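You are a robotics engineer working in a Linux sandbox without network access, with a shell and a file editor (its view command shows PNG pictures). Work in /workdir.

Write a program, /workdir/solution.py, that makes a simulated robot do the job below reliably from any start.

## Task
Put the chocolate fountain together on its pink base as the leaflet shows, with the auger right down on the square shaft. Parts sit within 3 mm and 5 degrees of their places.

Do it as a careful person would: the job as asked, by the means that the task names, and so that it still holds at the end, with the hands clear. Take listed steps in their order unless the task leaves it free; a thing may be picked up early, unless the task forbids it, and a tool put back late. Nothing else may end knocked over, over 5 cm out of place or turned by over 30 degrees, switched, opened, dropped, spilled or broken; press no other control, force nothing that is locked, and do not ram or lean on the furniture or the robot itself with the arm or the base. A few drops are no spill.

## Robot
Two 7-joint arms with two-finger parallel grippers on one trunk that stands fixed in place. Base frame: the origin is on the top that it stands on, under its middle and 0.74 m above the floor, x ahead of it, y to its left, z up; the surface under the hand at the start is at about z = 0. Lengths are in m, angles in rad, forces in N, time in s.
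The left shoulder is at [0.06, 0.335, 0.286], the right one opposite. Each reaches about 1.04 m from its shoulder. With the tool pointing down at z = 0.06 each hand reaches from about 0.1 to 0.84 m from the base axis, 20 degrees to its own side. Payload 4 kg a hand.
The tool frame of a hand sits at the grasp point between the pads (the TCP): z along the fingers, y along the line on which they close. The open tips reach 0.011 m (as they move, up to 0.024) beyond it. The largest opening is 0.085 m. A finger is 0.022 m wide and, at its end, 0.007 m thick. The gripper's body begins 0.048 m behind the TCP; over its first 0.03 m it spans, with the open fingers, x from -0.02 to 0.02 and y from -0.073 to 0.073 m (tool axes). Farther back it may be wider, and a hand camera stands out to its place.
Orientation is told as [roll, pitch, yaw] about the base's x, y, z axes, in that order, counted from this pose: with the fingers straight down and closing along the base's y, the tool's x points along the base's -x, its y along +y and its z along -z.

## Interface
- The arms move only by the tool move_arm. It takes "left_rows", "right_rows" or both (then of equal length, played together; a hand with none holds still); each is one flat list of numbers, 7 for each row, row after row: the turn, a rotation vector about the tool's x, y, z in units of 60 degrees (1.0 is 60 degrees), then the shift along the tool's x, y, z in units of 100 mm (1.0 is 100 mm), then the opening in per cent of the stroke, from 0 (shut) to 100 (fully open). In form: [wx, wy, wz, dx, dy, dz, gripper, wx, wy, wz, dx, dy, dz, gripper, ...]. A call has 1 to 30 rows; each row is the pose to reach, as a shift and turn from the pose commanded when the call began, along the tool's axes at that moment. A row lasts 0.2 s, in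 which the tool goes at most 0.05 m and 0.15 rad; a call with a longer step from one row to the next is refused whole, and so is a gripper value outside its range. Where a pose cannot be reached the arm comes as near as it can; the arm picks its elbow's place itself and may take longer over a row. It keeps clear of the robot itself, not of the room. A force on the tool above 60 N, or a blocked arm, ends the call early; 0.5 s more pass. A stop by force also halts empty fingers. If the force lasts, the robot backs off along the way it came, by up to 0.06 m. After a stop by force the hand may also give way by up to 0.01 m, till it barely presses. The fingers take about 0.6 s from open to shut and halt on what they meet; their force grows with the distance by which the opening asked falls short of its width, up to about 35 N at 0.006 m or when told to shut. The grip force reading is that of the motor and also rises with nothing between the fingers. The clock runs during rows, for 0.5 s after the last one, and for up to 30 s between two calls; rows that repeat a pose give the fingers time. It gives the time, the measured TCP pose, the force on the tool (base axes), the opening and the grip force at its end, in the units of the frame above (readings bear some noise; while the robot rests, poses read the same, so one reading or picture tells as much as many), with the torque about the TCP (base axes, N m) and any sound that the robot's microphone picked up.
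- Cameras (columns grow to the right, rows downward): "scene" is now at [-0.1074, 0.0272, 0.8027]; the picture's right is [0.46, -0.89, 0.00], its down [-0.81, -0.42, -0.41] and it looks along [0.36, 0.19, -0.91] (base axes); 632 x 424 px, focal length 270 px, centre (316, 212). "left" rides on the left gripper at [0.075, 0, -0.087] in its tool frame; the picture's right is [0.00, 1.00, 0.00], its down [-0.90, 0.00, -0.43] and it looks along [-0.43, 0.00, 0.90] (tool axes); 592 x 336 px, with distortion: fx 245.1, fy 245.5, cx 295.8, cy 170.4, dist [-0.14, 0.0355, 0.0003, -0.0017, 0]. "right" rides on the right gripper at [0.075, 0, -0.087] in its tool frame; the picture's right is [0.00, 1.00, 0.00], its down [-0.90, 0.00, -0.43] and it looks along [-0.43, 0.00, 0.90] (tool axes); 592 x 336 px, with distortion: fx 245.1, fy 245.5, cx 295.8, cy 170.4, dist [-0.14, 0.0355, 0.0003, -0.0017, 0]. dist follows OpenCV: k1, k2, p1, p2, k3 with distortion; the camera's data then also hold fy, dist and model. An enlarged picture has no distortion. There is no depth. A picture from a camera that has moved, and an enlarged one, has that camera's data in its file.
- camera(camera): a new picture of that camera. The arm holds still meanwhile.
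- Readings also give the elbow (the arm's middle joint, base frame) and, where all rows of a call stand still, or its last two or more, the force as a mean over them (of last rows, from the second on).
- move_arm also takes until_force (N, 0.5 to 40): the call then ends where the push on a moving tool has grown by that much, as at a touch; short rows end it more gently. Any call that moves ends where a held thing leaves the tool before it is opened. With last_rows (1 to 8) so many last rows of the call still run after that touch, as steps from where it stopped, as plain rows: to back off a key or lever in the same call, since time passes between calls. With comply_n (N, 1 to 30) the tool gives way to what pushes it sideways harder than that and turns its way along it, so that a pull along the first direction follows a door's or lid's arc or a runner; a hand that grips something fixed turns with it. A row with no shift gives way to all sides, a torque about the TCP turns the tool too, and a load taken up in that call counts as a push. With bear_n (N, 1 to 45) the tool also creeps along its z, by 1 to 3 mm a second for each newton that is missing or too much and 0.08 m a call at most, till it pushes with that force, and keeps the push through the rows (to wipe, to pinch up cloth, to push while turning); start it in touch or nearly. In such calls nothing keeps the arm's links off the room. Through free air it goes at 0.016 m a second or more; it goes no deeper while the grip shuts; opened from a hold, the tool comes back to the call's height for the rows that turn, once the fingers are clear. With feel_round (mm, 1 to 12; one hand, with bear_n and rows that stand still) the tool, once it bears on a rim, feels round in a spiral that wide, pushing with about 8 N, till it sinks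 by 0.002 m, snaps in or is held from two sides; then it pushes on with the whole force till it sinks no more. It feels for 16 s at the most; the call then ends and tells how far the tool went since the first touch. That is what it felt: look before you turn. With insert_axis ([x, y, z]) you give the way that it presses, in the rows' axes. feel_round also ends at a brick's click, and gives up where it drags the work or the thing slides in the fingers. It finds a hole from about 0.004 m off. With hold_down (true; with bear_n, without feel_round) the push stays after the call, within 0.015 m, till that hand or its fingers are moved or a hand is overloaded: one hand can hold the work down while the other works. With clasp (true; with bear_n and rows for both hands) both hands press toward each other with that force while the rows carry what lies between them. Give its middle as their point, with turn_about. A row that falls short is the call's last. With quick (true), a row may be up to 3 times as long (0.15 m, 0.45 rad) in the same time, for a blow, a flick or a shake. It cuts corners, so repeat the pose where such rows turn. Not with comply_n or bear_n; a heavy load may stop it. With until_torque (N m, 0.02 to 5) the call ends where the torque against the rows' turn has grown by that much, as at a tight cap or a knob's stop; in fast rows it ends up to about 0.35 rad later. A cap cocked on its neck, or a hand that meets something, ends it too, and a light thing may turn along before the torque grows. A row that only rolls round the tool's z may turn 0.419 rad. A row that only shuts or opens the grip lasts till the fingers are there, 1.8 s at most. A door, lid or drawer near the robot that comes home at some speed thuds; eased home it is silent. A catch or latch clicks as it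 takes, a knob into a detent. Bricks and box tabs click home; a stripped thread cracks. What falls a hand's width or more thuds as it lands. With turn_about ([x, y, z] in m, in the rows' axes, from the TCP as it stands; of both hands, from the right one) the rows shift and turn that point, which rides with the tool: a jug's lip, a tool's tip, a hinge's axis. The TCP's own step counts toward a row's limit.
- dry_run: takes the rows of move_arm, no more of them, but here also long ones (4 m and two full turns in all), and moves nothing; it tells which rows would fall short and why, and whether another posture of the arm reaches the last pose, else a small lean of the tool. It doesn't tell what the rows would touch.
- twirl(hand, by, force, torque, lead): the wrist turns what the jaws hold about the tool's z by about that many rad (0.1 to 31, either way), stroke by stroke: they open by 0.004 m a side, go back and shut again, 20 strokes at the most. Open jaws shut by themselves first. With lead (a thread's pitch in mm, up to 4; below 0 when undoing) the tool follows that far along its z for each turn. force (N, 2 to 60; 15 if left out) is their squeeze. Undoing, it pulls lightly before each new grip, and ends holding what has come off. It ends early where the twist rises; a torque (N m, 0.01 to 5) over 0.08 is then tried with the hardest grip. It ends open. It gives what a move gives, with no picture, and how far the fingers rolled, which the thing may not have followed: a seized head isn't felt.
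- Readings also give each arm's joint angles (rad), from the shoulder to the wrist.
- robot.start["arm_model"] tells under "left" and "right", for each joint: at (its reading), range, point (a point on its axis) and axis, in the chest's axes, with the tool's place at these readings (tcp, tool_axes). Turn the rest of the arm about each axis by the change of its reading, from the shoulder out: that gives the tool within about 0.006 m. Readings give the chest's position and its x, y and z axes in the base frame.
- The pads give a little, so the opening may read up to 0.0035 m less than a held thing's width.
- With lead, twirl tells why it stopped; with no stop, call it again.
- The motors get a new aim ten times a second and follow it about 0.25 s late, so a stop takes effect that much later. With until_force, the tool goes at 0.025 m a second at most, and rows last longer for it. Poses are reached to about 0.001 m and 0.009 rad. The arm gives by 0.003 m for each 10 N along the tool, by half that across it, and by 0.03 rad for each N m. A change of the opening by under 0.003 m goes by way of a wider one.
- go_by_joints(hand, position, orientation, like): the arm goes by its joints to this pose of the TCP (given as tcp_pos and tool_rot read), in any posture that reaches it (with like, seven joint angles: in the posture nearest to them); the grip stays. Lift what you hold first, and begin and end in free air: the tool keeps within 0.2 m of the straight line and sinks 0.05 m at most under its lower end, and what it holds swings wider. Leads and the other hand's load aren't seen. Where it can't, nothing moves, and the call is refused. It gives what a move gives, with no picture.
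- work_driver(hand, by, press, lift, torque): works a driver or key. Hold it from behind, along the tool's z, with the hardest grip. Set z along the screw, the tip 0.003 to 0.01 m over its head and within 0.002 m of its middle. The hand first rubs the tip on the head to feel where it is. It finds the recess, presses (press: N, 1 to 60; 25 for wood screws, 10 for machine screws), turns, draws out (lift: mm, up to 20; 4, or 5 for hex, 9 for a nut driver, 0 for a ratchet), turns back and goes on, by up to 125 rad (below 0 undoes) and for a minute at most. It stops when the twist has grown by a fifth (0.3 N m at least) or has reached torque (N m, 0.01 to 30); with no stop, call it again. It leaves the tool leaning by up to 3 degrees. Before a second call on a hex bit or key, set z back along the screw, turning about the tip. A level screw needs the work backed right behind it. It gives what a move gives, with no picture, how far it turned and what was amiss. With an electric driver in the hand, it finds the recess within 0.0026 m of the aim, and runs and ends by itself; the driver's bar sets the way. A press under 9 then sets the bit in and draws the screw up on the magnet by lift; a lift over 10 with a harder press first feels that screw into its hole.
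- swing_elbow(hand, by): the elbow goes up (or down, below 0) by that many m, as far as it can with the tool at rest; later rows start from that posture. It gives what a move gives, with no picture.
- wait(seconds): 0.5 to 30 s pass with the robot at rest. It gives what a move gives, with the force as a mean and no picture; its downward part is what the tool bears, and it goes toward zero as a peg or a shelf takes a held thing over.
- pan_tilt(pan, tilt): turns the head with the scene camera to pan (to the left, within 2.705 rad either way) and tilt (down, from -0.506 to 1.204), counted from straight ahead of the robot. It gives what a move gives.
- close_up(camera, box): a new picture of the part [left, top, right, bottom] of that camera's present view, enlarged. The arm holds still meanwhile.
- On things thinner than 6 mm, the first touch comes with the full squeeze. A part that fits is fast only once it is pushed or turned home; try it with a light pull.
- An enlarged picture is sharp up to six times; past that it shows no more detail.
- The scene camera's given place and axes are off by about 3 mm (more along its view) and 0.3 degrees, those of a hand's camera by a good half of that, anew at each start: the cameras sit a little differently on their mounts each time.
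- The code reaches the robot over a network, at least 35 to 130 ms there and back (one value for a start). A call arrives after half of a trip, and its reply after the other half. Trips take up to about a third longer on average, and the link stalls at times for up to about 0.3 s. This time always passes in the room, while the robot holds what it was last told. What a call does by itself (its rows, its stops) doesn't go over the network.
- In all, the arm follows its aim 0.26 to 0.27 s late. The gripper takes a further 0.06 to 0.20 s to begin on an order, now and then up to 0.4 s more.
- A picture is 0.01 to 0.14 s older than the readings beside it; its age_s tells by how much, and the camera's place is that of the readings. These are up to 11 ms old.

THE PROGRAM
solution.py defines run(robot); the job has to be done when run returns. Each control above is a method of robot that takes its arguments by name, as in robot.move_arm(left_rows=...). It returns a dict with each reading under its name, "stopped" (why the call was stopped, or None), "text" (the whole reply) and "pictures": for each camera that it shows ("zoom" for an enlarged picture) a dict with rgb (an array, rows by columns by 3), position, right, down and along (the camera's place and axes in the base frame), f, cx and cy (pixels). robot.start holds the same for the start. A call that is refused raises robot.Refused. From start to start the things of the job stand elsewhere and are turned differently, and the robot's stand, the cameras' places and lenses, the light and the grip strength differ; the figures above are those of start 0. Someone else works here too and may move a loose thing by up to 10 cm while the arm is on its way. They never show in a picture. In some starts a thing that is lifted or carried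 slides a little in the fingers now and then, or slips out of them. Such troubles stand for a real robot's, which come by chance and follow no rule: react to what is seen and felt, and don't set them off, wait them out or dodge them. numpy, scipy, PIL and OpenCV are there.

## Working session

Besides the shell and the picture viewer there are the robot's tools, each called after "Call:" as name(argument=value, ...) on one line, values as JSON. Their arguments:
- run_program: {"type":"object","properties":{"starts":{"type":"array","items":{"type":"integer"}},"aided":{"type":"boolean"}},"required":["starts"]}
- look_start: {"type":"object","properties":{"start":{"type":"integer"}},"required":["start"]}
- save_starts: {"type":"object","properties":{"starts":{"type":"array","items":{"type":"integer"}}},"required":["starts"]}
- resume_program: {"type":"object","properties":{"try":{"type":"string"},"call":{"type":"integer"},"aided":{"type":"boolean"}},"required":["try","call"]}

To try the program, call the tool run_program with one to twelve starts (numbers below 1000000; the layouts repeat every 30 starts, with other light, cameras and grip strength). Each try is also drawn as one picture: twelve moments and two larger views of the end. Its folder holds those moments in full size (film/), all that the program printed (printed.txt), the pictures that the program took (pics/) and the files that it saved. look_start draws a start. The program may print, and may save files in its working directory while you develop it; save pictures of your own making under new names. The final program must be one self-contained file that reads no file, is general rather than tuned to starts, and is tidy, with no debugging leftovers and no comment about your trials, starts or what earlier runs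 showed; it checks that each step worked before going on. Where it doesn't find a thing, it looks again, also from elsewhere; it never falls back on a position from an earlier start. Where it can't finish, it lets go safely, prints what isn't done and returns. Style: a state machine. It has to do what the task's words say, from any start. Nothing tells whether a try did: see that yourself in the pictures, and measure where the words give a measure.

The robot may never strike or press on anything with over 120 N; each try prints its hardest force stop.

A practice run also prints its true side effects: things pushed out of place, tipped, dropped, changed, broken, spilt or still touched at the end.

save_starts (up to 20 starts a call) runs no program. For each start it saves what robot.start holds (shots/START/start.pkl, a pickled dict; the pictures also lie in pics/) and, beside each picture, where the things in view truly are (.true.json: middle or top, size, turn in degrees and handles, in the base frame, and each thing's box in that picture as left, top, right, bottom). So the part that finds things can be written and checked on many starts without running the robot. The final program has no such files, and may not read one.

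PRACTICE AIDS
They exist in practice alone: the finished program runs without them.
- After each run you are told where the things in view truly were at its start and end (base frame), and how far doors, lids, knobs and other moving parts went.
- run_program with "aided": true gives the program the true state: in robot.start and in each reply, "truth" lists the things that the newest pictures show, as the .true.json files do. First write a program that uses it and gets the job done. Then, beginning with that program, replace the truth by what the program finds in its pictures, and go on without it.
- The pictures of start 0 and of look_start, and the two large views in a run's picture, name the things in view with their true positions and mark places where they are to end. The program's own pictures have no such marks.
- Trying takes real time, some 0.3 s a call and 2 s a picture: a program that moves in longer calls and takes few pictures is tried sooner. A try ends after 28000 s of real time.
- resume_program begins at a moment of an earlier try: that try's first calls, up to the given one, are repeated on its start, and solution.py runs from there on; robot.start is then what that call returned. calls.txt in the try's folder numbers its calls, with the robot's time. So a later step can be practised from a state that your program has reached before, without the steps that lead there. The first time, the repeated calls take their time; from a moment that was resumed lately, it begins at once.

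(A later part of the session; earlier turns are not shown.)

```bash
cd /workdir && cat src/f_plan.py
```

```text
# ---------------------------------------------------------------- planning

HOVER = 0.09
OVER = 0.014
LANDING = 0.05
TWIST = 100 * DEG
REST = np.array([0, -0.3, 0, 0.85, 0, 0.95, 0])
LIFTS = (0.035, 0.06, 0.1, 0.15, 0.2, 0.3)
RISE = (0, 0.1, 0.3, 0.6)
WAY = 23


def spread_for(step):
    return min(STROKE, step.width * MM + 0.03)


def righting(pose):
    return unit(np.cross(pose[:3, 2], UP)) * lean_of(pose)


def stood_up(pose):
    return frame(pose[:3, 3], turn(righting(pose)) @ pose[:3, :3])


@dataclass
class Errand:
    """A part is to go from its start to its seat on the stack, or else aside, to stand on the table."""
    step: Step
    start: np.ndarray
    seat: np.ndarray
    stack: tuple
    aside: bool


@dataclass
class Plan:
    """Which hand runs an errand, how it grasps the part, and its posture where it hovers before that."""
    hand: str
    errand: Errand
    cost: float = np.inf
    grasp: np.ndarray = None
    joints: np.ndarray = None
    lift: np.ndarray = None


class Planner:
    """Chooses postures and paths by trying many at random."""

    def __init__(self, rig, room):
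        self.rig, self.room = rig, room
        self.random = np.random.default_rng(1)

    def postures(self, hand, tools):
        """A posture for each tool pose, from a random start, and whether it reaches the pose with room to spare."""
        arm = self.rig.arms[hand]
        seeds = self.random.normal((0, 0.5, 0, 1.6, 0, 0.9, 0), (0.5, 0.3, 0.6, 0.3, 0.9, 0.9, 1.4), (len(tools), 7))
        way = tools[:, :3, 3] - arm.foot
        seeds[:, 0] += np.arctan2(way[:, 1], way[:, 0]) * arm.axes[0, 2]
        joints, left = arm.solve(np.clip(seeds, arm.low + 0.3, arm.high - 0.3), tools, 22)
        return joints, (left < 0.002) & (arm.freedom(joints) > 0.1)

    def from_robot(self, hand, points, rested):
        """From both arms' columns and from the other arm, as it stands or at rest."""
        tool, joints, _ = self.rig.arms[other(hand)].forward(REST if rested else self.rig.joints(other(hand)))
        corners = [joints[1], joints[3], joints[5], tool[:3, 3]]
        limbs = list(zip(corners, corners[1:], (0.065, 0.065, 0.1)))
        limbs += [(arm.foot, arm.foot + 0.3 * UP, 0.06) for arm in self.rig.arms.values()]
        return np.min([from_line(points, start, end) - radius for start, end, radius in limbs], 0)

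    def clearance(self, hand, joints, opening, near=(), gone=(), rested=False):
        """The arm's least gap from room and robot, and that from the table and from the parts it works on."""
        centres, radii = self.rig.arms[hand].balls(joints, opening)
        gaps = self.room.distance(centres, near + gone)
        upper = len(radii) - LINK_BALLS // 2
        gaps[..., :upper] = np.minimum(gaps[..., :upper], self.from_robot(hand, centres[..., :upper, :], rested))
        palm = slice(PAD_BALLS, -LINK_BALLS - 2)
        folded = np.linalg.norm(centres[..., palm, None, :] - centres[..., None, upper:, :], axis=-1).min(-1)
        gaps[..., palm] = np.minimum(gaps[..., palm], folded - radii[-1])
        close = np.minimum(centres[..., 2] - self.room.floor(), self.room.from_parts(centres, near)) - radii
        return (gaps - radii).min(-1), close[..., PAD_BALLS if near else 0:upper].min(-1)

    def gap(self, hand, joints, load=(), grasp=None):
        """The least gap of the arm, and of the part that it holds by a grasp, from all else."""
        gap = np.minimum(*self.clearance(hand, joints, self.rig.opening(hand), gone=load))
        for part in load:
            skin = carry(self.rig.arms[hand].forward(joints)[0] @ np.linalg.inv(grasp), part.skin)
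            gap = np.minimum(gap, np.min([self.room.distance(skin, load), self.from_robot(hand, skin, False), skin[..., 2]], (0, -1)))
        return gap

    def route(self, hand, goal, *load):
        """Postures between which the arm can go straight in its joints, from where it is to the goal."""
        arm, ends = self.rig.arms[hand], np.array([self.rig.joints(hand), goal])
        raised = [arm.solve(ends, shifted(arm.forward(ends)[0], rise * UP), 8)[0] for rise in (0.06, 0.15, 0.28)]
        weights = self.random.dirichlet((1, 1, 0.7), 40)
        between = weights @ np.vstack([ends, REST]) + self.random.normal(0, 0.25, (40, 7))
        nodes = np.vstack([ends] + raised + [between])
        nodes = nodes[(np.arange(len(nodes)) < 2) | ((arm.freedom(nodes) > 0.05) & (self.gap(hand, nodes, *load) > 0.01))]
        lengths = np.linalg.norm((nodes[:, None] - nodes) * (1, 1, 0.7, 0.8, 0.4, 0.5, 0.2), axis=-1) + 0.1
        start_gap, goal_gap = self.gap(hand, ends, *load) - 0.003

        @lru_cache(None)
        def gaps(one, two):
            share = np.linspace(0, 1, int(lengths[one, two] / 0.03) + 2)[:, None]
            return self.gap(hand, nodes[one] + share * (nodes[two] - nodes[one]), *load)

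        def free(one, two, margin):
            gone = np.linspace(0, lengths[one, two], len(gaps(one, two)))
            needed = np.minimum(start_gap + 0.1 * gone if one == 0 else margin, goal_gap + 0.1 * gone[::-1] if two == 1 else margin)
            return (gaps(one, two) >= np.minimum(needed, margin)).all()

        for margin in (0.045, 0.025, 0.01):
            costs = lengths.copy()
            for _ in range(70):
                before = shortest_path(costs, indices=0, return_predecessors=True)[1]
                if before[1] < 0:
                    break
                path = [1]
                while path[0] != 0:
                    path.insert(0, before[path[0]])
                blocked = next((leg for leg in zip(path, path[1:]) if not free(*leg, margin)), None)
                if blocked is None:
                    return nodes[path]
                costs[blocked] = 0
        return None

    def views(self, hand, point, ranges, slants=(0, 40), count=400):
        """Free postures whose camera sees a point from these ranges and slants; their cameras' poses and costs."""
        draw = self.random.uniform
        tilt = draw(-10, 50, count) * DEG
        axes = about_z(draw(-np.pi, np.pi, count)) @ turn(np.multiply.outer(tilt, (0, 1, 0))) @ FINGERS_DOWN
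        sight = unit(np.stack([draw(-0.4, 0.4, count), draw(-0.35, -0.05, count), np.ones(count)], -1))
        eyes = frame(axes=axes) @ self.rig.lenses[hand]
        way = (eyes[:, :3, :3] @ sight[..., None])[..., 0]
        eyes[:, :3, 3] = point - way * draw(*ranges, (count, 1))
        slant = np.arccos(-way[:, 2]) / DEG
        eyes = eyes[(slant > slants[0]) & (slant < slants[1])]
        arm, tools = self.rig.arms[hand], eyes @ np.linalg.inv(self.rig.lenses[hand])
        here = self.rig.joints(hand)
        near, left = arm.solve(np.tile(here, (len(tools), 1)), tools, 22)
        joints, fine = self.postures(hand, tools)
        joints, eyes = np.vstack([near, joints]), np.vstack([eyes, eyes])
        fine = np.append((left < 0.002) & (arm.freedom(near) > 0.1), fine)
        joints, eyes = joints[fine], eyes[fine]
        costs = 3 * dread(self.gap(hand, joints) - 0.015, 0.04) + dread(arm.freedom(joints), 0.4)
        costs += 0.3 * np.linalg.norm((joints - here) * (1, 1, 1, 1, 0.7, 0.7, 0.3), axis=1)
        fine = np.isfinite(costs)
        return joints[fine], eyes[fine], costs[fine]

    def flights(self, hand, errand, start, count):
        """Random paths of an upright part: lifted, carried in a bow round the shoulder, and raised to above the stack."""
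        foot, share, normal = self.rig.arms[hand].foot, np.linspace(0, 1, WAY), self.random.normal
        one, two = (complex(*(pose[:3, 3] - foot)[:2]) for pose in (start, errand.seat))
        turns = (np.angle(two) - np.angle(one)) * share
        bows = normal(0, (0.09, 0.04), (count, 2)) * self.random.choice((0.1, 0.6, 1), (count, 1))
        track = (np.interp(share, (0, 1), (abs(one), abs(two))) * np.exp(1j * (np.angle(one) + turns))
                 + 1j * np.exp(1j * np.angle(two - one)) * (bows @ np.sin(np.outer((1, 2), np.pi * share))))
        near = np.clip(1 - (abs(track - two) - errand.step.part.radius - BASIN.radius - 0.015) / 0.08, 0, 1)
        lifts = self.random.choice(LIFTS, (count, 1), p=(0.35, 0.25, 0.15, 0.1, 0.08, 0.07))
        heights = lifts + np.maximum(errand.step.entry * MM + OVER - lifts, 0) * near
        sweeps = turns * self.random.random((count, 1)) + normal(0, 0.9, (count, 1)) * share
        way = frame(foot + polar(abs(track), np.angle(track), heights), about_z(sweeps) @ start[:3, :3])
        return np.concatenate([shifted(start, (heights[:, :1] * RISE)[..., None] * UP), way], 1)

    def exposure(self, part, flights):
        """The cost of carrying a part high, far, or over other things."""
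        places = flights[:, -WAY:, :3, 3]
        gaps = self.room.distance(places * (1, 1, 0) + 0.02 * UP, (part,)) - part.radius
        lengths = np.linalg.norm(np.diff(places[..., :2], axis=1), axis=-1)
        return (lengths * (1 + 8 * np.clip(1 - gaps[:, 1:] / 0.03, 0, 1))).sum(1) + 5 * places[..., 2].mean(1)

    def deliveries(self, hand, errand, joints, grasp, start):
        """Draws a flight for each posture and grasp, and tells what each costs up to the hand's retreat."""
        arm, step, part = self.rig.arms[hand], errand.step, errand.step.part
        flights = self.flights(hand, errand, start, len(joints))
        down = shifted(flights[:, -1:], np.outer(step.seat * MM - flights[:, -1, 2, 3], np.linspace(0.2, 1, 5))[..., None] * UP)
        twists = upright(0, 0, 0, TWIST * np.sin(np.linspace(0, np.pi, 17 * (part is AUGER))))
        tools = np.concatenate([flights, down, down[:, -1:] @ twists], 1) @ grasp[:, None]
        postures, fine = arm.track(joints, np.concatenate([tools, backed(tools[:, -1:], np.array([0.5, 1]) * HOVER)], 1))
        strides = np.diff(postures, axis=1) * (1, 1, 1, 1, 1, 1, 0.4)
        rough = (arm.strain(postures) + 0.12 * np.linalg.norm(strides, axis=-1).sum(1)
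                 + 3 * np.maximum(abs(strides).max((1, 2)) - 0.3, 0) + self.exposure(part, flights))
        costs = np.full(len(joints), np.inf)
        best = np.array([index for index in np.argsort(rough) if fine[index] and np.isfinite(rough[index])])
        for batch in (best[first:first + 40] for first in range(0, len(best), 40)):
            if costs.min() < rough[batch[0]] + 0.3:
                break
            far, close = self.clearance(hand, postures[batch], step.width * MM + 0.008, errand.stack, (part,), True)
            skin = carry(flights[batch, -WAY:], part.skin)
            load = np.minimum(self.room.distance(skin, errand.stack + (part,)), self.from_robot(hand, skin, True))
            costs[batch] = (rough[batch] + 4 * dread(far.min(1) - 0.003, 0.03) + dread(close.min(1), 0.008)
                            + 4 * dread(load.min((1, 2)) - 0.008, 0.03)
                            + dread(self.room.from_parts(skin, errand.stack).min((1, 2)) - 0.006, 0.006))
        return flights, costs

    def landings(self, hand, errand, grasp):
        """Draws a way of standing the part on the table for each grasp. Gives the postures above that, and the costs."""
        arm, step, part, count = self.rig.arms[hand], errand.step, errand.step.part, len(grasp)
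        places = grid((0.15, self.room.ends[0] + 0.15), (0.55, self.room.ends[1] - 0.15), 0.02)
        reach = np.min([np.linalg.norm(places - arm.foot, axis=1) for arm in self.rig.arms.values()], 0)
        costs = (4 * dread(self.room.distance(places + 0.02 * UP, (part,)) - part.radius - 0.02, 0.1)
                 + 4 * dread(reach - 0.2, 0.15) + 3 * abs(np.linalg.norm(places[:, :2] - errand.seat[:2, 3], axis=1) - 0.27))
        odds = np.exp(-2 * costs)
        drawn = self.random.choice(len(places), count, p=odds / odds.sum())
        most = 95 if lean_of(errand.start) > 140 * DEG else step.steady
        leans = self.random.uniform(-0.2, 1, count).clip(0) * most
        axes = about_z(self.random.uniform(-np.pi, np.pi, count)) @ turn(unit(np.cross(UP, grasp[:, :3, 2])) * leans[:, None] * DEG)
        tools = frame(places[drawn] - UP * (axes[:, 2] @ part.skin.T).min(1)[:, None], axes) @ grasp
        joints, fine = self.postures(hand, shifted(tools, LANDING * UP))
        postures, tracked = arm.track(joints, backed(tools[:, None], np.linspace(0, HOVER, 3)))
        far, close = self.clearance(hand, np.concatenate([joints[:, None], postures], 1), spread_for(step), (), (part,), True)
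        return joints, np.where(fine & tracked, costs[drawn] + leans / 40 + 3 * (leans > step.steady) + arm.strain(postures)
                                + 4 * dread(far.min(1) - 0.005, 0.03) + dread(close.min(1) + 0.002, 0.012), np.inf)

    def lifts(self, hand, errand, joints, grasp):
        """Draws a way of lifting the part out from where it lies for each posture and grasp, and tells what each costs."""
        arm, step, part, start = self.rig.arms[hand], errand.step, errand.step.part, errand.start
        skin = carry(start, part.skin)
        threaded = np.linalg.norm(part.middle(start)[:2] - errand.seat[:2, 3]) < part.radius
        lifts = self.random.normal(0, 0.06, (len(joints), 3)) * self.random.choice((0, 1), (len(joints), 1))
        lifts[:, 2] = max(0.1, threaded * (step.entry * MM + 0.03 - skin[:, 2].min()))
        ways = lifts[:, None] * np.array([0.05, 0.12, 0.25, 0.4, 0.6, 0.8, 1])[:, None]
        postures, fine = arm.track(joints, shifted((start @ grasp)[:, None], ways))
        far, close = self.clearance(hand, postures, step.width * MM, errand.stack, (part,), True)
        load = self.room.distance(skin + ways[:, :, None], (part,)).min(-1)
        return lifts, np.where(fine, dread(np.minimum(far, close).min(1), 0.01) + arm.strain(postures)
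                               + np.clip(1 - load / 0.004, 0, 1).sum(1) + 3 * np.hypot(*lifts.T[:2]), np.inf)

    def holds(self, errand, count):
        """Random grasps of the part where the hand has room, and what speaks against each."""
        step, part, draw = errand.step, errand.step.part, self.random.uniform
        least, best, most = np.array(step.tilts) * DEG
        tilts = np.where(draw(size=count) < 0.3, best, draw(least, most, count))
        yaws = draw(-np.pi, np.pi, count)
        grasp, costs = grasps(step, yaws - wrap(yaws, part.period) if part is BASIN else yaws, tilts), 1.2 * abs(tilts - best)
        if lean_of(errand.start) > 40 * DEG:
            up, count = errand.start[2, :3], 5 * count
            yaws = np.arctan2(up[1], up[0]) + self.random.normal(0, 0.25 / max(np.hypot(*up[:2]), 0.1), count)
            tilts, bites, flips = lean_of(errand.start) + draw(-1.3, 1.3, count), draw(0.003, 0.014, count), draw(size=count) < 0.5
            grasp = pinches(step, yaws, tilts, bites) @ upright(0, 0, 0, np.pi * flips)
            flush = part.distance(carry(grasp, hand_balls(step.width * MM)[:PAD_BALLS, :3])).min(1) > 2.5 * MM
            grasp, costs = grasp[flush], 1.4 - 100 * bites[flush]
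        balls = np.vstack([hand_balls(spread_for(step)), hand_balls(step.width * MM)[:PAD_BALLS]])
        centres = carry(errand.start @ grasp, balls[:, :3])
        gaps = (np.minimum(self.room.distance(centres, (part,)), centres[..., 2] + MM) - balls[:, 3]).min(1)
        free = np.flatnonzero(gaps > MM)[:700]
        return grasp[free], costs[free] + dread(gaps[free], 0.005)

    def fetch(self, hand, errand, count):
        """The best way that this hand has of grasping the part such that it can also deliver it."""
        arm, step, plan = self.rig.arms[hand], errand.step, Plan(hand, errand)
        grasp, costs = self.holds(errand, count)
        joints, fine = self.postures(hand, errand.start @ grasp)
        if not fine.any():
            return plan
        grasp, costs = grasp[fine], costs[fine]
        postures, fine = arm.track(joints[fine], backed((errand.start @ grasp)[:, None], np.linspace(0, HOVER, 4)))
        far, close = self.clearance(hand, postures, spread_for(step), (step.part,) + errand.stack * errand.aside, (), True)
        costs += np.where(fine, 4 * dread(far.min(1) - 0.002, 0.03) + dread(close.min(1), 0.008) + arm.strain(postures), np.inf)
        if not np.isfinite(costs).any():
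            return plan
        odds = np.exp(costs.min() - costs)
        drawn = self.random.choice(len(costs), count, p=odds / odds.sum())
        grasp, postures, costs, lifts = grasp[drawn], postures[drawn], costs[drawn], np.zeros((count, 3))
        if errand.aside:
            lifts, effort = self.lifts(hand, errand, postures[:, 0], grasp)
            costs += effort + self.landings(hand, errand, np.repeat(grasp, 4, 0))[1].reshape(-1, 4).min(1)
        else:
            costs += self.deliveries(hand, errand, postures[:, 0], grasp, errand.start)[1]
        best = costs.argmin()
        return Plan(hand, errand, costs[best], grasp[best], postures[best, -1], lifts[best])

    def delivery(self, hand, errand, grasp):
        """The best flight for the part that the hand has just taken, or None."""
        for count in (500, 1500):
            flights, costs = self.deliveries(hand, errand, np.tile(self.rig.joints(hand), (count, 1)), np.tile(grasp, (count, 1, 1)),
                                             self.rig.tool(hand) @ np.linalg.inv(grasp))
            if np.isfinite(costs.min()):
                return flights[costs.argmin()]
        return None

    def landing(self, hand, errand, grasp):
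        """The best postures from which to set down the part that the hand holds."""
        joints, costs = self.landings(hand, errand, np.tile(grasp, (2500, 1, 1)))
        costs += 0.15 * np.linalg.norm(joints - self.rig.joints(hand), axis=1)
        return joints[np.argsort(costs)[:min(4, np.isfinite(costs).sum())]]
```

```bash
cd /workdir && cat src/g_find.py src/h_eyes.py
```

```text
# ---------------------------------------------------------------- finding things

def grid(low, high, step):
    """Points on the table top between two corners."""
    x, y = np.meshgrid(*(np.arange(start, end + 1e-9, step) for start, end in zip(low, high)))
    return np.stack([x.ravel(), y.ravel(), np.zeros(x.size)], -1)


def find_table(picture):
    """The table's two ends and its far edge."""
    places = grid((0.0, -1.0), (0.9, 1.0), 0.01)
    green = places[(picture.table_at(places) > 0.5) & picture.shows(places)]
    if len(green) < 1500:
        return None
    ys, along = np.unique(green[:, 1].round(2), return_counts=True)
    xs, across = np.unique(green[:, 0].round(2), return_counts=True)
    return (ys[along > 12].min(), ys[along > 12].max()), xs[across > 20].max()


def find_leaflet(picture, room):
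    """The pose of the leaflet's stand, from the outline of its board and of its floor plate."""
    front, top, back = room.LEAFLET[:3] * (0, 1, 1)
    side, share = np.array([0.21, 0, 0]), np.linspace(0.06, 0.94, 7)[:, None]
    points, ways, outward = [], [], []
    for end in (top, back):
        rise = unit(end - front)
        for start, stop, out in ((front - side, front + side, -rise), (end - side, end + side, rise),
                                 (front - side, end - side, -unit(side)), (front + side, end + side, unit(side))):
            points += list(start + share * (stop - start))
            ways += [unit(stop - start)] * len(share)
            outward += [out] * len(share)
    points, ways, outward = map(np.array, (points, ways, outward))

    def ranked(poses, width):
        contrast = picture.table_at(carry(poses, points + width * outward)) - picture.table_at(carry(poses, points - width * outward))
        edges = Edges(picture, 1, 0.5 + width / 0.008).agreement(*picture.trace(poses, points, ways))
        scores = (contrast + edges).mean(-1)
        return poses[np.argsort(-scores)], scores.max()

    places = grid((0.05, room.ends[0] + 0.1), (room.far, room.ends[1] - 0.1), 0.015)
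    places = places[picture.table_at(places) < 0.5]
    poses = upright(places[:, :1], places[:, 1:2], 0, np.arange(0, 360, 5) * DEG).reshape(-1, 4, 4)
    poses = poses[picture.table_at(carry(poses, grid((-0.18, -0.07), (0.18, 0.07), 0.07))).mean(-1) < 0.15]
    if not len(poses):
        return None
    ticks = np.linspace(-1, 1, 7)
    nudges = upright(*(v.ravel() for v in np.meshgrid(ticks * 0.01, ticks * 0.01, 0, ticks * 3 * DEG)))
    poses, score = ranked((ranked(poses, 0.016)[0][:12, None] @ nudges).reshape(-1, 4, 4), 0.006)
    return poses[0] if score > 0.4 else None


@lru_cache(None)
def template(part, slant, distance):
    """A part's edges for an eye on the x side, and points just inside and just outside its outline."""
    eye = polar(distance * np.sin(slant), 0, distance * np.cos(slant) + part.height / 2)
    points, ways, ribbed = part.edges(eye, 2.5 * MM)
    outward = polar(1, np.linspace(0, 2 * np.pi, 16, endpoint=False), 0) @ turn((0, slant, 0)).T
    rim = points[(outward @ points.T).argmax(1)]
    rim, outward = np.vstack([rim, (rim + np.roll(rim, 1, 0)) / 2]), np.vstack([outward, outward])
    kept = np.flatnonzero(~ribbed | (part in (AUGER, STABILISER)))
    kept = kept[np.linspace(0, len(kept) - 1, min(len(kept), 90)).astype(int)]
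    inner = rim - 0.005 * outward
    if part in (AUGER, STABILISER):
        inner = polar(0.004, np.arange(12) * 2.4, np.linspace(0.1, 0.8, 12) * part.height)
    return points[kept], ways[kept], inner, rim + 0.005 * outward


def spot(picture, part, places, hidden):
    """How well the part, standing upright at each place, would explain the picture."""
    edges = Edges(picture, picture.grain(places.mean(0)) / (1.5 * MM), 0.8)
    brightness = picture.tones.mean(-1)
    core = polar(0.3 * part.radius, np.arange(5) * 2.4, np.linspace(0.2, 0.9, 5) * part.height)
    sights = picture.eye - places - UP * part.height / 2
    slants = np.round(np.arccos(unit(sights)[:, 2]) / 0.08) * 0.08
    distance = 2 ** np.round(np.log2(np.linalg.norm(sights, axis=1).mean()))
    scores = np.zeros(len(places))
    likely = (picture.table_at(places[:, None] + core).mean(1) < 0.85) & picture.shows(places + UP * part.height / 2, 8)
    likely[likely] = ~hidden(places[likely] + UP * part.height * 0.6, picture.eye)
    for slant in np.unique(slants[likely]):
        chosen = np.flatnonzero(likely & (slants == slant))
        points, ways, inner, outer = template(part, slant, distance)
        poses = frame(places[chosen], about_z(np.arctan2(sights[chosen, 1], sights[chosen, 0])))
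        inner, outer = (np.moveaxis(picture.project(carry(poses, v)), -1, 0) for v in (inner, outer))
        agreement = edges.agreement(*picture.trace(poses, points, ways)).mean(1)
        if part is STABILISER:
            agreement += np.clip(lookup(brightness, *outer).mean(1) - lookup(brightness, *inner).mean(1), 0, 0.6)
        if part is BASE:
            agreement *= np.clip(-lookup(picture.hue, *inner).mean(1) / 0.2 - 0.7, 0, 1)
        filled, alone = 1 - lookup(picture.green, *inner).mean(1), lookup(picture.green, *outer).mean(1)
        scores[chosen] = (agreement + 0.3 * filled) * (0.4 + 0.6 * alone)
    return scores


def peaks(places, scores, count, least):
    scores, found = scores.copy(), []
    while len(found) < count and scores.max() > least:
        found.append((scores.max(), places[scores.argmax()]))
        scores[np.linalg.norm(places - found[-1][1], axis=1) < 0.025] = 0
    return found


class Eyes:
    """Finds the parts, measures them, and learns how the cameras sit on their mounts."""

    def __init__(self, rig, room):
        self.rig, self.room = rig, room

    def blocker(self, but=()):
        """A test of what the robot and the known things hide from an eye."""
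        balls = [arm.balls(self.rig.joints(hand), self.rig.opening(hand)) for hand, arm in self.rig.arms.items()]
        balls += [(arm.foot + np.outer((0.03, 0.1, 0.17, 0.24), UP), np.full(4, 0.058)) for arm in self.rig.arms.values()]
        centres, radii = map(np.concatenate, zip(*balls))
        return lambda points, eye: self.room.hides(points, eye, but) | behind_balls(points, eye, centres, 0.85 * radii)

    def in_sight(self, camera, part, pose):
        """The share of a part that nothing hides from a camera."""
        view, points = self.rig.view(camera), carry(pose, part.skin)
        return (view.shows(points) & ~self.blocker((part,))(points, view.eye)).mean()

    def sees(self, view, places):
        """At which places on the table a part would be in full view."""
        points = (places[:, None] + polar(0.025, np.arange(4) * np.pi / 2, 0.015)).reshape(-1, 3)
        return (view.shows(points) & ~self.blocker()(points, view.eye)).reshape(-1, 4).all(1)

    def fitter(self, camera, part, pose, reach):
        """Takes an enlarged picture of all that lies within reach of a part's pose."""
        points = carry(pose, part.skin)[:, None] + reach * np.vstack([np.eye(3), -np.eye(3)])
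        return Fitter(self.rig.zoom(camera, points.reshape(-1, 3)), part, pose, self.blocker((part,)))

    def standing(self, camera, part, pose, reach):
        fit = self.fitter(camera, part, pose, reach).standing(pose, reach)
        return fit if fit.sound() else None

    def free_places(self, low, high, step):
        places = grid(np.maximum(low, (0.0, self.room.ends[0])), np.minimum(high, (self.room.far, self.room.ends[1])), step)
        return places[self.room.distance(places + 0.01 * UP) > 0.012]

    def scan(self, camera, tiles, parts):
        """Looks for parts at the places of some tiles, the likeliest first, and enters those that it finds."""
        hidden, guesses = self.blocker(), []
        for places in filter(len, tiles):
            picture = self.rig.zoom(camera, np.vstack([places, places + AUGER.height * UP]))
            for part in parts:
                guesses += [(score, part, place) for score, place in peaks(places, spot(picture, part, places, hidden), 3, 0.3)]
        for _, part, place in sorted(guesses, key=lambda guess: -guess[0]):
            core = place + UP * np.linspace(0.2, 0.8, 4)[:, None] * part.height
            if (part in self.room.poses or self.room.from_parts(core, self.room.poses).min() < part.radius - 0.01
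                    or self.blocker()(core, self.rig.view(camera).eye).all()):
                continue
            fit = self.standing(camera, part, frame(place), 0.015 if part is STABILISER else 0.006)
            if fit:
                self.room.poses[part] = fit.pose

    def scan_table(self, parts):
        cuts = np.linspace(*self.room.ends, 4)
        self.scan("scene", [self.free_places((0, low), (1, high), 0.003) for low, high in zip(cuts, cuts[1:])], parts)

    def gone(self, parts):
        """Those of some parts that the head camera no longer sees in their places."""
        poses = self.room.poses
        parts = [part for part in parts if self.in_sight("scene", part, poses[part]) > 0.7]
        if not parts:
            return []
        picture = self.rig.zoom("scene", np.vstack([carry(poses[part], 1.3 * part.skin) for part in parts]))
        nearby = grid((-0.008, -0.008), (0.008, 0.008), 0.002)
        doubted = [part for part in parts
                   if spot(picture, part, poses[part][:3, 3] + nearby, self.blocker((part,))).max() < 0.4]
        return [part for part in doubted if self.fitter("scene", part, poses[part], 0.01).standing(poses[part], 0.01).match < 0.25]

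    def move(self, stack, start, end):
        """Enters that the stack has gone over the table as one of its parts did."""
        spin = about_z(wrap(yaw_of(end) - yaw_of(start), np.pi / 2))
        change = frame((end[:3, 3] - spin @ start[:3, 3]) * (1, 1, 0), spin)
        self.room.poses.update({part: change @ self.room.poses[part] for part in stack})

    def stack(self, stack):
        """Where the head camera sees the stack's widest part, at its place or within a hand's length of it."""
        part, poses = stack[:2][-1], self.room.poses
        start = poses[part]
        fit = self.standing("scene", part, start, 0.008)
        if fit:
            return fit.pose
        places = start[:3, 3] + grid((-0.13, -0.13), (0.13, 0.13), 0.003)
        picture = self.rig.zoom("scene", np.vstack([places + polar(part.radius, angle, 0.02) for angle in range(6)]))
        for _, place in peaks(places, spot(picture, part, places, self.blocker(stack)), 3, 0.15):
            self.move(stack, start, frame(place, start[:3, :3]))
            fit = self.standing("scene", part, poses[part], 0.006)
            self.move(stack, poses[part], start)
            if fit:
                return fit.pose
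        return None

    def held(self, hand, part, grasp):
        """The part's fit in the fingers, where it may have slid, or swung about the line on which they close."""
        pose = self.rig.tool(hand) @ np.linalg.inv(grasp)
        fitter = self.fitter(hand, part, pose, 0.015)
        return fitter.standing(pose, 0.002)

    def shift_scene(self, by):
        """Corrects the head camera's place, and with it the places of the things that it has found."""
        self.rig.mounts["scene"][:3] += by @ self.rig.view("scene").given[:3, :3]
        self.room.poses.update({part: shifted(pose, by) for part, pose in self.room.poses.items()})

    def calibrate(self, camera, fits):
        """Finds the mount that makes all fits of one standing part agree. Gives its pose and the worst misfit."""
        start = frame(fits[0].pose[:3, 3] * (1, 1, 0), fits[0].pose[:3, :3])

        def misses(guess):
            for fit in fits:
                fit.picture.set_mount(guess[:6])
                pose = frame(start[:3, 3] + np.append(guess[6:], 0), fit.pose[:3, :3])
                yield fit.misses(pose) * fit.picture.grain(pose[:3, 3])

        def residuals(guess):
            return np.concatenate([miss / (0.07 * MM * np.sqrt(len(miss))) for miss in misses(guess)]
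                                  + [guess[:6] / np.repeat((0.002, 0.003), 3)])

        best = least_squares(residuals, np.zeros(8), x_scale=MM, max_nfev=8).x
        self.rig.mounts[camera] = best[:6]
        return shifted(start, np.append(best[6:], 0)), max(np.sqrt((miss ** 2).mean()) for miss in misses(best))
```

```bash
cd /workdir && cat src/i_job.py dev/wrap.py dev/mk.sh dev/build.sh
```

```text
# ---------------------------------------------------------------- the job

ASIDES = np.vstack([np.zeros((2, 3))] + [polar(radius, np.arange(count) * 2 * np.pi / count, 0)
                                         for radius, count in ((0.0015, 6), (0.003, 10))])


class Job:
    """The state machine. A state is a method that does its share of the work and returns the next state."""

    def __init__(self, robot):
        self.rig, self.room = Rig(robot), Room()
        self.planner, self.eyes = Planner(self.rig, self.room), Eyes(self.rig, self.room)
        self.done = self.attempts = 0
        self.calibrated = set()
        self.hand = self.grasp = self.plan = self.gauged_by = None

    @property
    def step(self):
        return STEPS[self.done]

    @property
    def stack(self):
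        return PARTS[:self.done + 1]

    @property
    def missing(self):
        return [part for part in PARTS if part not in self.room.poses]

    @property
    def anchor(self):
        """The part of the stack on which the next one is centred."""
        return {BASIN: BASE, AUGER: BASIN, TOWER: BASIN, STABILISER: CROWN}.get(self.step.part, TOWER)

    def target(self):
        return upright(*self.room.poses[self.anchor][:2, 3], self.step.seat * MM)

    def errand(self, start, aside):
        return Errand(self.step, start, self.target(), self.stack, aside)

    def load(self):
        """The pose of the part in the hand."""
        return self.rig.tool(self.hand) @ np.linalg.inv(self.grasp)

    def go(self, hand, joints):
        self.gauged_by = None
        for _ in range(2):
            route = self.planner.route(hand, joints)
            if route is not None and all(self.rig.swing(hand, posture) for posture in route[1:]):
                return True
        return False

    def park(self, hand):
        if abs(self.rig.joints(hand) - REST).max() > 0.1 and not self.go(hand, REST):
            raise GiveUp(f"the {hand} arm finds no way to its rest")

    def look_at(self, hand, part, ranges, earlier=()):
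        """Brings a hand's camera to where it sees a part, turned well away from earlier views."""
        self.park(other(hand))
        pose = self.room.poses[part]
        joints, eyes, costs = self.planner.views(hand, pose[:3, 3] + UP * part.height * 0.7, ranges)
        if earlier:
            costs -= 3 * np.min([abs(wrap(np.arctan2(*eyes[:, 1::-1, 0].T) - np.arctan2(*eye[1::-1, 0]))) for eye in earlier], 0)
        others = [thing for thing in self.room.poses if apart(self.room.poses[thing], pose) < 0.02]
        best = [index for index in np.argsort(costs)[:40]
                if self.room.hides(carry(pose, part.skin), eyes[index, :3, 3], others).mean() < 0.15]
        return any(self.go(hand, joints[index]) for index in best[:3])

    def lose(self, *parts):
        for part in parts:
            del self.room.poses[part]
        return self.find

    def follow_stack(self):
        """Enters how far the head camera has seen the stack go since it last looked. Tells whether it saw it."""
        part, seen = self.stack[:2][-1], self.eyes.stack(self.stack)
        if seen is None:
            return False
        if apart(self.room.poses[part], seen) > 0.004:
            self.eyes.move(self.stack, self.room.poses[part], seen)
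        return True

    # ------------------------------------------------------------ states

    def survey(self):
        """Parks the arms out of the head camera's way, and finds the table and the leaflet."""
        self.room.ends, self.room.far = (-0.4, 0.4), 0.7
        for hand in HANDS:
            tool = self.rig.tool(hand)
            self.rig.follow(hand, [shifted(tool, UP * max(0.36 - tool[2, 3], 0))], 0.04)
            span = self.rig.arms[hand].balls(self.rig.joints(hand), STROKE)[0][:, 1]
            self.room.ends = min(self.room.ends[0], span.min() - 0.06), max(self.room.ends[1], span.max() + 0.06)
        for hand in HANDS:
            self.park(hand)
        picture = self.rig.turn_head(0, 1.1)
        self.room.ends, self.room.far = find_table(picture)
        self.room.leaflet = find_leaflet(picture, self.room)
        return self.find

    def find(self):
        """Finds the missing parts: by the head camera, then by the hands' cameras where that does not see."""
        for hand in HANDS:
            self.park(hand)
        self.eyes.scan_table(self.missing)
        places = self.eyes.free_places((0, -1), (1, 1), 0.02)
        unseen = places[~self.eyes.sees(self.rig.view("scene"), places)]
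        for _ in range(14):
            if not self.missing:
                return self.prepare
            unseen = unseen if len(unseen) > 3 else places
            centre = unseen[(np.linalg.norm(unseen[:, None] - unseen, axis=-1) < 0.12).sum(1).argmax()]
            near = np.linalg.norm(unseen - centre, axis=1) < 0.2
            hand = HANDS[int(centre[1] < 0)]
            self.park(other(hand))
            joints, eyes, costs = self.planner.views(hand, centre, (0.33, 0.5), (0, 50))
            best = np.argsort(costs)[:25]
            shares = [np.mean(~self.room.hides(unseen[near], eyes[index, :3, 3])) for index in best]
            if any(self.go(hand, joints[index]) for index in best[np.argsort(costs[best] - 5 * np.array(shares))][:3]):
                self.eyes.scan(hand, [self.eyes.free_places(centre[:2] - 0.2, centre[:2] + 0.2, 0.003)], self.missing)
                near &= self.eyes.sees(self.rig.view(hand), unseen)
            unseen = unseen[~near & (np.linalg.norm(unseen - centre, axis=1) > 0.03)]
        raise GiveUp("not found: " + ", ".join(part.name for part in self.missing))

    def calibrate(self):
        """Looks at the base from all round, to learn how the hands' cameras sit."""
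        hand, fits = next(hand for hand in HANDS if hand not in self.calibrated), []
        for ranges in ((0.22, 0.28), (0.14, 0.18)) * 2:
            if self.look_at(hand, BASE, ranges, [fit.picture.pose for fit in fits]):
                fits.append(self.eyes.standing(hand, BASE, self.room.poses[BASE], 0.012))
                if not fits[-1]:
                    return self.lose(BASE)
        if len(fits) > 2:
            pose, misfit = self.eyes.calibrate(hand, fits)
            if misfit < 0.5 * MM:
                if not self.calibrated:
                    self.eyes.shift_scene((pose - self.room.poses[BASE])[:3, 3])
                self.room.poses[BASE] = pose
                self.calibrated.add(hand)
                self.gauged_by = hand
        return self.prepare

    def prepare(self):
        """Chooses hand and grasp for the next part."""
        if self.done == len(STEPS):
            return self.finish
        if len(self.calibrated) < len(HANDS):
            return self.calibrate
        gone = self.eyes.gone(PARTS[self.done + bool(self.done):])
        if gone:
            return self.lose(*gone)
        self.attempts += 1
        if self.attempts > 5:
            raise GiveUp(f"the {self.step.part.name} would not go on")
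        plans = [self.planner.fetch(hand, self.errand(self.room.poses[self.step.part], False), 600) for hand in HANDS]
        self.plan = min(plans, key=lambda plan: plan.cost + 0.5 * (plan.hand != self.gauged_by))
        if np.isinf(self.plan.cost):
            return self.prepare
        self.hand = self.plan.hand
        return self.gauge

    def gauge(self):
        """Measures the stack with the hand that is to put the next part on."""
        if self.gauged_by != self.hand:
            self.look_at(self.hand, self.anchor, (0.14, 0.22))
        fit = self.eyes.standing(self.hand, self.anchor, self.room.poses[self.anchor], 0.005)
        if not fit:
            self.park(self.hand)
            self.follow_stack()
            return self.prepare
        self.room.poses[self.anchor] = fit.pose
        return self.approach

    def approach(self):
        """Brings the open fingers round the part, looking at it on the way."""
        part, hand, self.grasp = self.step.part, self.hand, self.plan.grasp
        self.park(other(hand))
        self.rig.grip(hand, spread_for(self.step))
        if not self.go(hand, self.plan.joints):
            return self.prepare
        for distance in (0.035, 0.0):
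            before = self.room.poses[part]
            fit = self.eyes.standing(hand, part, before, 0.012 if distance else 0.003)
            if not fit:
                self.rig.follow(hand, [backed(before @ self.grasp, HOVER)])
                return self.lose(part)
            spin = yaw_of(before) - yaw_of(fit.pose)
            self.grasp = upright(0, 0, 0, spin - wrap(spin, part.period) if part is BASIN else spin) @ self.grasp
            self.room.poses[part] = fit.pose
            tool = fit.pose @ self.grasp
            if distance:
                self.rig.follow(hand, [backed(tool, HOVER - 0.01)])
            if not self.rig.follow(hand, [backed(tool, distance)], 0.005, until_force=4):
                self.rig.follow(hand, [backed(tool, HOVER)])
                return self.prepare
        return self.take

    def take(self):
        """Shuts the fingers, and checks by their opening that they hold the part."""
        seen = np.linalg.inv(self.rig.tool(self.hand)) @ self.room.poses[self.step.part]
        self.grasp = np.linalg.inv(shifted(seen, (0, -local(np.linalg.inv(seen), UP * self.step.fingertip * MM)[0, 1], 0)))
        self.rig.grip(self.hand, 0)
        if abs(self.rig.opening(self.hand) - self.step.width * MM) > 0.005:
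            return self.let_go
        return self.bring

    def bring(self):
        """Carries the part to above the stack."""
        flight = self.planner.delivery(self.hand, self.plan.errand, self.grasp)
        if flight is None or not self.rig.follow(self.hand, flight @ self.grasp, 0.02):
            raise GiveUp("carry")
        return self.align

    def align(self):
        """Measures how the part sits in the fingers, and sets it upright over the stack."""
        self.follow_stack()
        fit = self.eyes.held(self.hand, self.step.part, self.grasp)
        if fit.sound():
            self.grasp = np.linalg.inv(fit.pose) @ self.rig.tool(self.hand)
        if lean_of(self.load()) > 0.8 * DEG:
            self.rig.follow(self.hand, [stood_up(self.load()) @ self.grasp], 0.01)
        self.lower(self.step.entry * MM + OVER / 2, np.zeros(3))
        return self.insert

    def centre(self, aside):
        """Moves the part level to the stack's axis, or a little aside of it."""
        for _ in range(3):
            way = (self.target()[:3, 3] + aside - self.load()[:3, 3]) * (1, 1, 0)
            if abs(way).max() < 0.6 * MM or not self.rig.shift(self.hand, way, 0.004, until_force=4):
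                break

    def lower(self, height, aside, force=4):
        """Brings the part's foot straight down to a height, or as far as a first touch."""
        drop = self.load()[2, 3] - height
        stages = int(np.ceil(drop / 0.034))
        for _ in range(stages):
            self.centre(aside)
            if not self.rig.shift(self.hand, -UP * drop / stages, 0.0012, until_force=force):
                return False
        return True

    def twist(self, angle):
        """Turns the auger under a light push till its socket drops on the shaft."""
        start = self.load()
        for _ in range(2):
            poses = self.load() @ upright(0, 0, 0, np.linspace(0, angle / 2, 26)[1:]) @ self.grasp
            down = self.rig.tool(self.hand)[2, :3] * -1
            if not self.rig.play(self.hand, poses, bear_n=7, insert_axis=down.tolist(), until_torque=0.12):
                self.rig.follow(self.hand, [self.load() @ upright(0, 0, 0, -np.sign(angle) * 7 * DEG) @ self.grasp])
                break
            if self.load()[2, 3] < start[2, 3] - 0.006:
                break

    def insert(self):
        """Lowers the part by touch. Where it catches, it is lifted a little and tried a little aside."""
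        seat, home = self.step.seat * MM, yaw_of(self.load())
        for aside in ASIDES:
            self.lower(seat - 0.006, aside)
            if self.step.part is AUGER and self.load()[2, 3] > seat + 0.005:
                self.twist(TWIST if abs(wrap(yaw_of(self.load()) - home)) < TWIST / 2 else -TWIST)
                self.lower(seat - 0.006, aside, 6)
            if self.load()[2, 3] < seat + 0.005:
                break
            self.rig.shift(self.hand, 0.004 * UP, 0.004)
        else:
            raise GiveUp("jam")
        self.room.poses[self.step.part] = self.load()
        return self.release

    def release(self):
        self.rig.grip(self.hand, self.rig.opening(self.hand) + 0.016)
        self.rig.follow(self.hand, [backed(self.rig.tool(self.hand), HOVER)], 0.012)
        return self.verify

    def verify(self):
        part = self.step.part
        pose = stood_up(self.room.poses[part])
        pose[2, 3] = self.step.seat * MM
        fit = self.eyes.standing(self.hand, part, pose, 0.003)
        self.room.poses[part] = fit.pose if fit else pose
        self.done, self.attempts, self.gauged_by = self.done + 1, 0, self.hand
        return self.prepare

    def let_go(self):
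        self.rig.grip(self.hand, spread_for(self.step))
        self.rig.follow(self.hand, [backed(self.rig.tool(self.hand), HOVER)], 0.012)
        return self.prepare

    def finish(self):
        for hand in HANDS:
            self.park(hand)
        print("The fountain is together.")


def run(robot):
    job = Job(robot)
    state = job.survey
    try:
        while state:
            state = state()
    except GiveUp as reason:
        print("Not done:", reason)


# ================= development wrapper
import pickle,time,traceback
np.set_printoptions(precision=2,suppress=True,linewidth=200)
_NAMES={'fountain base':BASE,'fountain basin':BASIN,'fountain auger':AUGER,'fountain tower':TOWER,'large fountain tier':LARGE,'middle fountain tier':MIDDLE,'small fountain tier':SMALL,'fountain crown':CROWN,'auger stabiliser':STABILISER}
_L=open('log.txt','w'); _T={}; _PICS=[]; _S=dict(calls=0,pics=0,job=None,state='',t0=time.process_time(),last=None)
def log(*a): print(*a,file=_L,flush=True)
def _p(T): return f"{T[:3,3]*1000} y{yaw_of(T)/DEG:.0f} l{lean_of(T)/DEG:.1f}"
def _tr(part):
    t=_T.get(part); return '' if t is None else f"T{[round(v*1000) for v in t['centre']]} z{t['foot_top_z'][0]*1000:.0f} y{t['yaw']:.0f} l{t['tilt']}"
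_call=Rig.call
def _c(s,control,**k):
    _S['calls']+=1
    try: r=_call(s,control,**k)
    except Exception as e: log('   REFUSED',control,str(e)[:200]); raise
    if r.get('pictures'): _S['pics']+=1; _S['last']=r['pictures'].get('zoom') or list(r['pictures'].values())[0]
    for t in r.get('truth') or []:
        if t['name'] in _NAMES:
            p=_NAMES[t['name']]; o=_T.get(p); j=_S['job']
            if o and np.linalg.norm(np.subtract(o['centre'],t['centre']))>.003 and (p is not STEPS[min(j.done,7)].part or _S['state'] in('approach','prepare','gauge','find','calibrate')): log('   !! MOVED',p.name,o['centre'],'->',t['centre'],t['tilt'])
            _T[p]=t
    if control in('move_arm','go_by_joints') and (r['stopped'] or VERBOSE and _S['state'] in VERBOSE or 'short' in r['text'] or 'sound' in r['text'] or 'thud' in r['text']):
        h=k.get('hand') or ('left' if 'left_rows' in k else 'right'); j=_S['job']
        extra=[l for l in r['text'].split('\n') if not l.startswith(('left','right','time','chest','head'))]
        log(f"   #{_S['calls']} {control} {h} t{r['time']:.0f} F{s.force(h)} M{np.array(r[h+'_torque'])} o{s.opening(h)*1000:.1f}",_p(j.load()) if j.grasp is not None and h==j.hand else '',str(extra).replace("the force on the tool changed by as much as was asked; the commanded pose now lies on the row's line, as far along as the tool got",'TOUCH')[:260] if extra else '')
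    return r
Rig.call=_c
_reach=Rig.reaches
def _r(s,*a): _S['calls']+=1; o=_reach(s,*a); log('   reaches',o); return o
Rig.reaches=_r
_pi=Picture.__init__
def _pk(s,d,m): _pi(s,d,m); s.data=d; s.m=np.array(m)
Picture.__init__=_pk
def _keep(tag,part,fit,**more):
    d=fit.picture.data; j=_S['job']
    _PICS.append(dict(tag=tag,state=_S['state'],call=_S['calls'],part=part.name,pose=fit.pose,match=fit.match,mount=fit.picture.m,truth=_T.get(part),jpg=cv2.imencode('.png',d['rgb'])[1],data={k:v for k,v in d.items() if k!='rgb'},now={k:v for k,v in j.rig.now.items() if k not in('pictures','truth','text')},room={p.name:T for p,T in j.room.poses.items()},leaflet=j.room.leaflet,**more))
_ft=Eyes.fitter
def _f(s,camera,part,pose,reach):
    f=_ft(s,camera,part,pose,reach); _S['fitter']=(camera,part,pose); return f
Eyes.fitter=_f
def _hook(name):
    fn=getattr(Eyes,name)
    def w(s,*a,**k):
        fits=[]; rf=Fitter.refine
        def spy(f,*b,**c): fits.append((f.part,rf(f,*b,**c))); return fits[-1][1]
        Fitter.refine=spy
        try: o=fn(s,*a,**k)
        finally: Fitter.refine=rf
        if fits:
            part,f=fits[-1][0],(o if isinstance(o,Fit) else max((x[1] for x in fits),key=lambda x:x.match))
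            _keep(name,part,f,camera=a[0],args=[x for x in a if isinstance(x,(np.ndarray,float))])
            log(f"   [{len(_PICS)-1}] {name} {a[0]} {part.name} {'' if o is not None else 'NONE '}m{f.match:.2f} c{f.cover:.2f} r{f.rib_match:.2f} dz{f.rise*1000:.1f}",_p(o if isinstance(o,np.ndarray) else f.pose),_tr(part))
        return o
    setattr(Eyes,name,w)
for _n in ('standing','held','shaft','seated','lying'):
    if hasattr(Eyes,_n): _hook(_n)
_cal=Eyes.calibrate
def _cl(s,camera,fits):
    o=_cal(s,camera,fits); log('   cal',camera,len(fits),s.rig.mounts[camera]*1000,_p(o[0]),f'misfit {o[1]*1000:.2f}'); return o
Eyes.calibrate=_cl
VERBOSE=('insert','take')
def _state(name):
    fn=getattr(Job,name)
    def w(s,*a):
        _S['job']=s; _S['state']=name; part=STEPS[min(s.done,7)].part
        log(f"#{_S['calls']} t{s.rig.now['time']:.0f} cpu{time.process_time()-_S['t0']:.0f} {name} {part.name} {s.hand}")
        _SN[_S['calls']]=(name,_dump(s))
        o=fn(s,*a)
        if name=='prepare' and s.plan is not None and s.plan.grasp is not None and o.__name__ not in('finish','find','calibrate'): log(f"   plan {s.plan.hand} cost {s.plan.cost:.2f} tilt {180-lean_of(s.plan.grasp)/DEG:.0f}")
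        if name=='bring': log('   nominal',_p(s.load()),'mid',s.step.part.middle(s.load())*1000,_tr(s.step.part),f'o{s.rig.opening(s.hand)*1000:.1f}')
        if name=='bring' and SNAP: s.rig.picture(s.hand)
        return o
    w.__name__=name; setattr(Job,name,w)
SNAP=False; _SN={}
import io
class _P(pickle.Pickler):
    def persistent_id(s,o): return o.name if isinstance(o,Part) else ('obj',type(o).__name__,dict(o.__dict__)) if isinstance(o,(Plan,Errand,Step)) else None
def _dump(j):
    b=io.BytesIO(); _P(b).dump(dict(job={k:v for k,v in j.__dict__.items() if k not in('rig','room','planner','eyes')},room=j.room.__dict__,grips=j.rig.grips,mounts=j.rig.mounts,scene={k:v for k,v in j.rig.wholes['scene'].items() if k!='rgb'})); return b.getvalue()
_src=[n for n in Job.__dict__]
for _n in _src[_src.index('survey'):]:
    if callable(getattr(Job,_n)) and not _n.startswith('_') and _n not in('lower','twist','centre'): _state(_n)
_run=run
def run(robot):
    try: _run(robot)
    except Exception: log(traceback.format_exc()); print('CRASH',traceback.format_exc().strip().split('\n')[-1][:150])
    log('END',_S['calls'],'calls',_S['pics'],'pics cpu',time.process_time()-_S['t0'])
    pickle.dump(dict(pics=_PICS,snaps=_SN,start={k:v for k,v in robot.start.items()}),open('log.pkl','wb'))
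#!/bin/sh
cd /workdir && sh dev/build.sh && cat dev/full.py dev/wrap.py > solution.py && python -m py_compile solution.py && wc -l dev/full.py
#!/bin/sh
cd /workdir && cat src/*.py > dev/full.py && python -m py_compile dev/full.py
```

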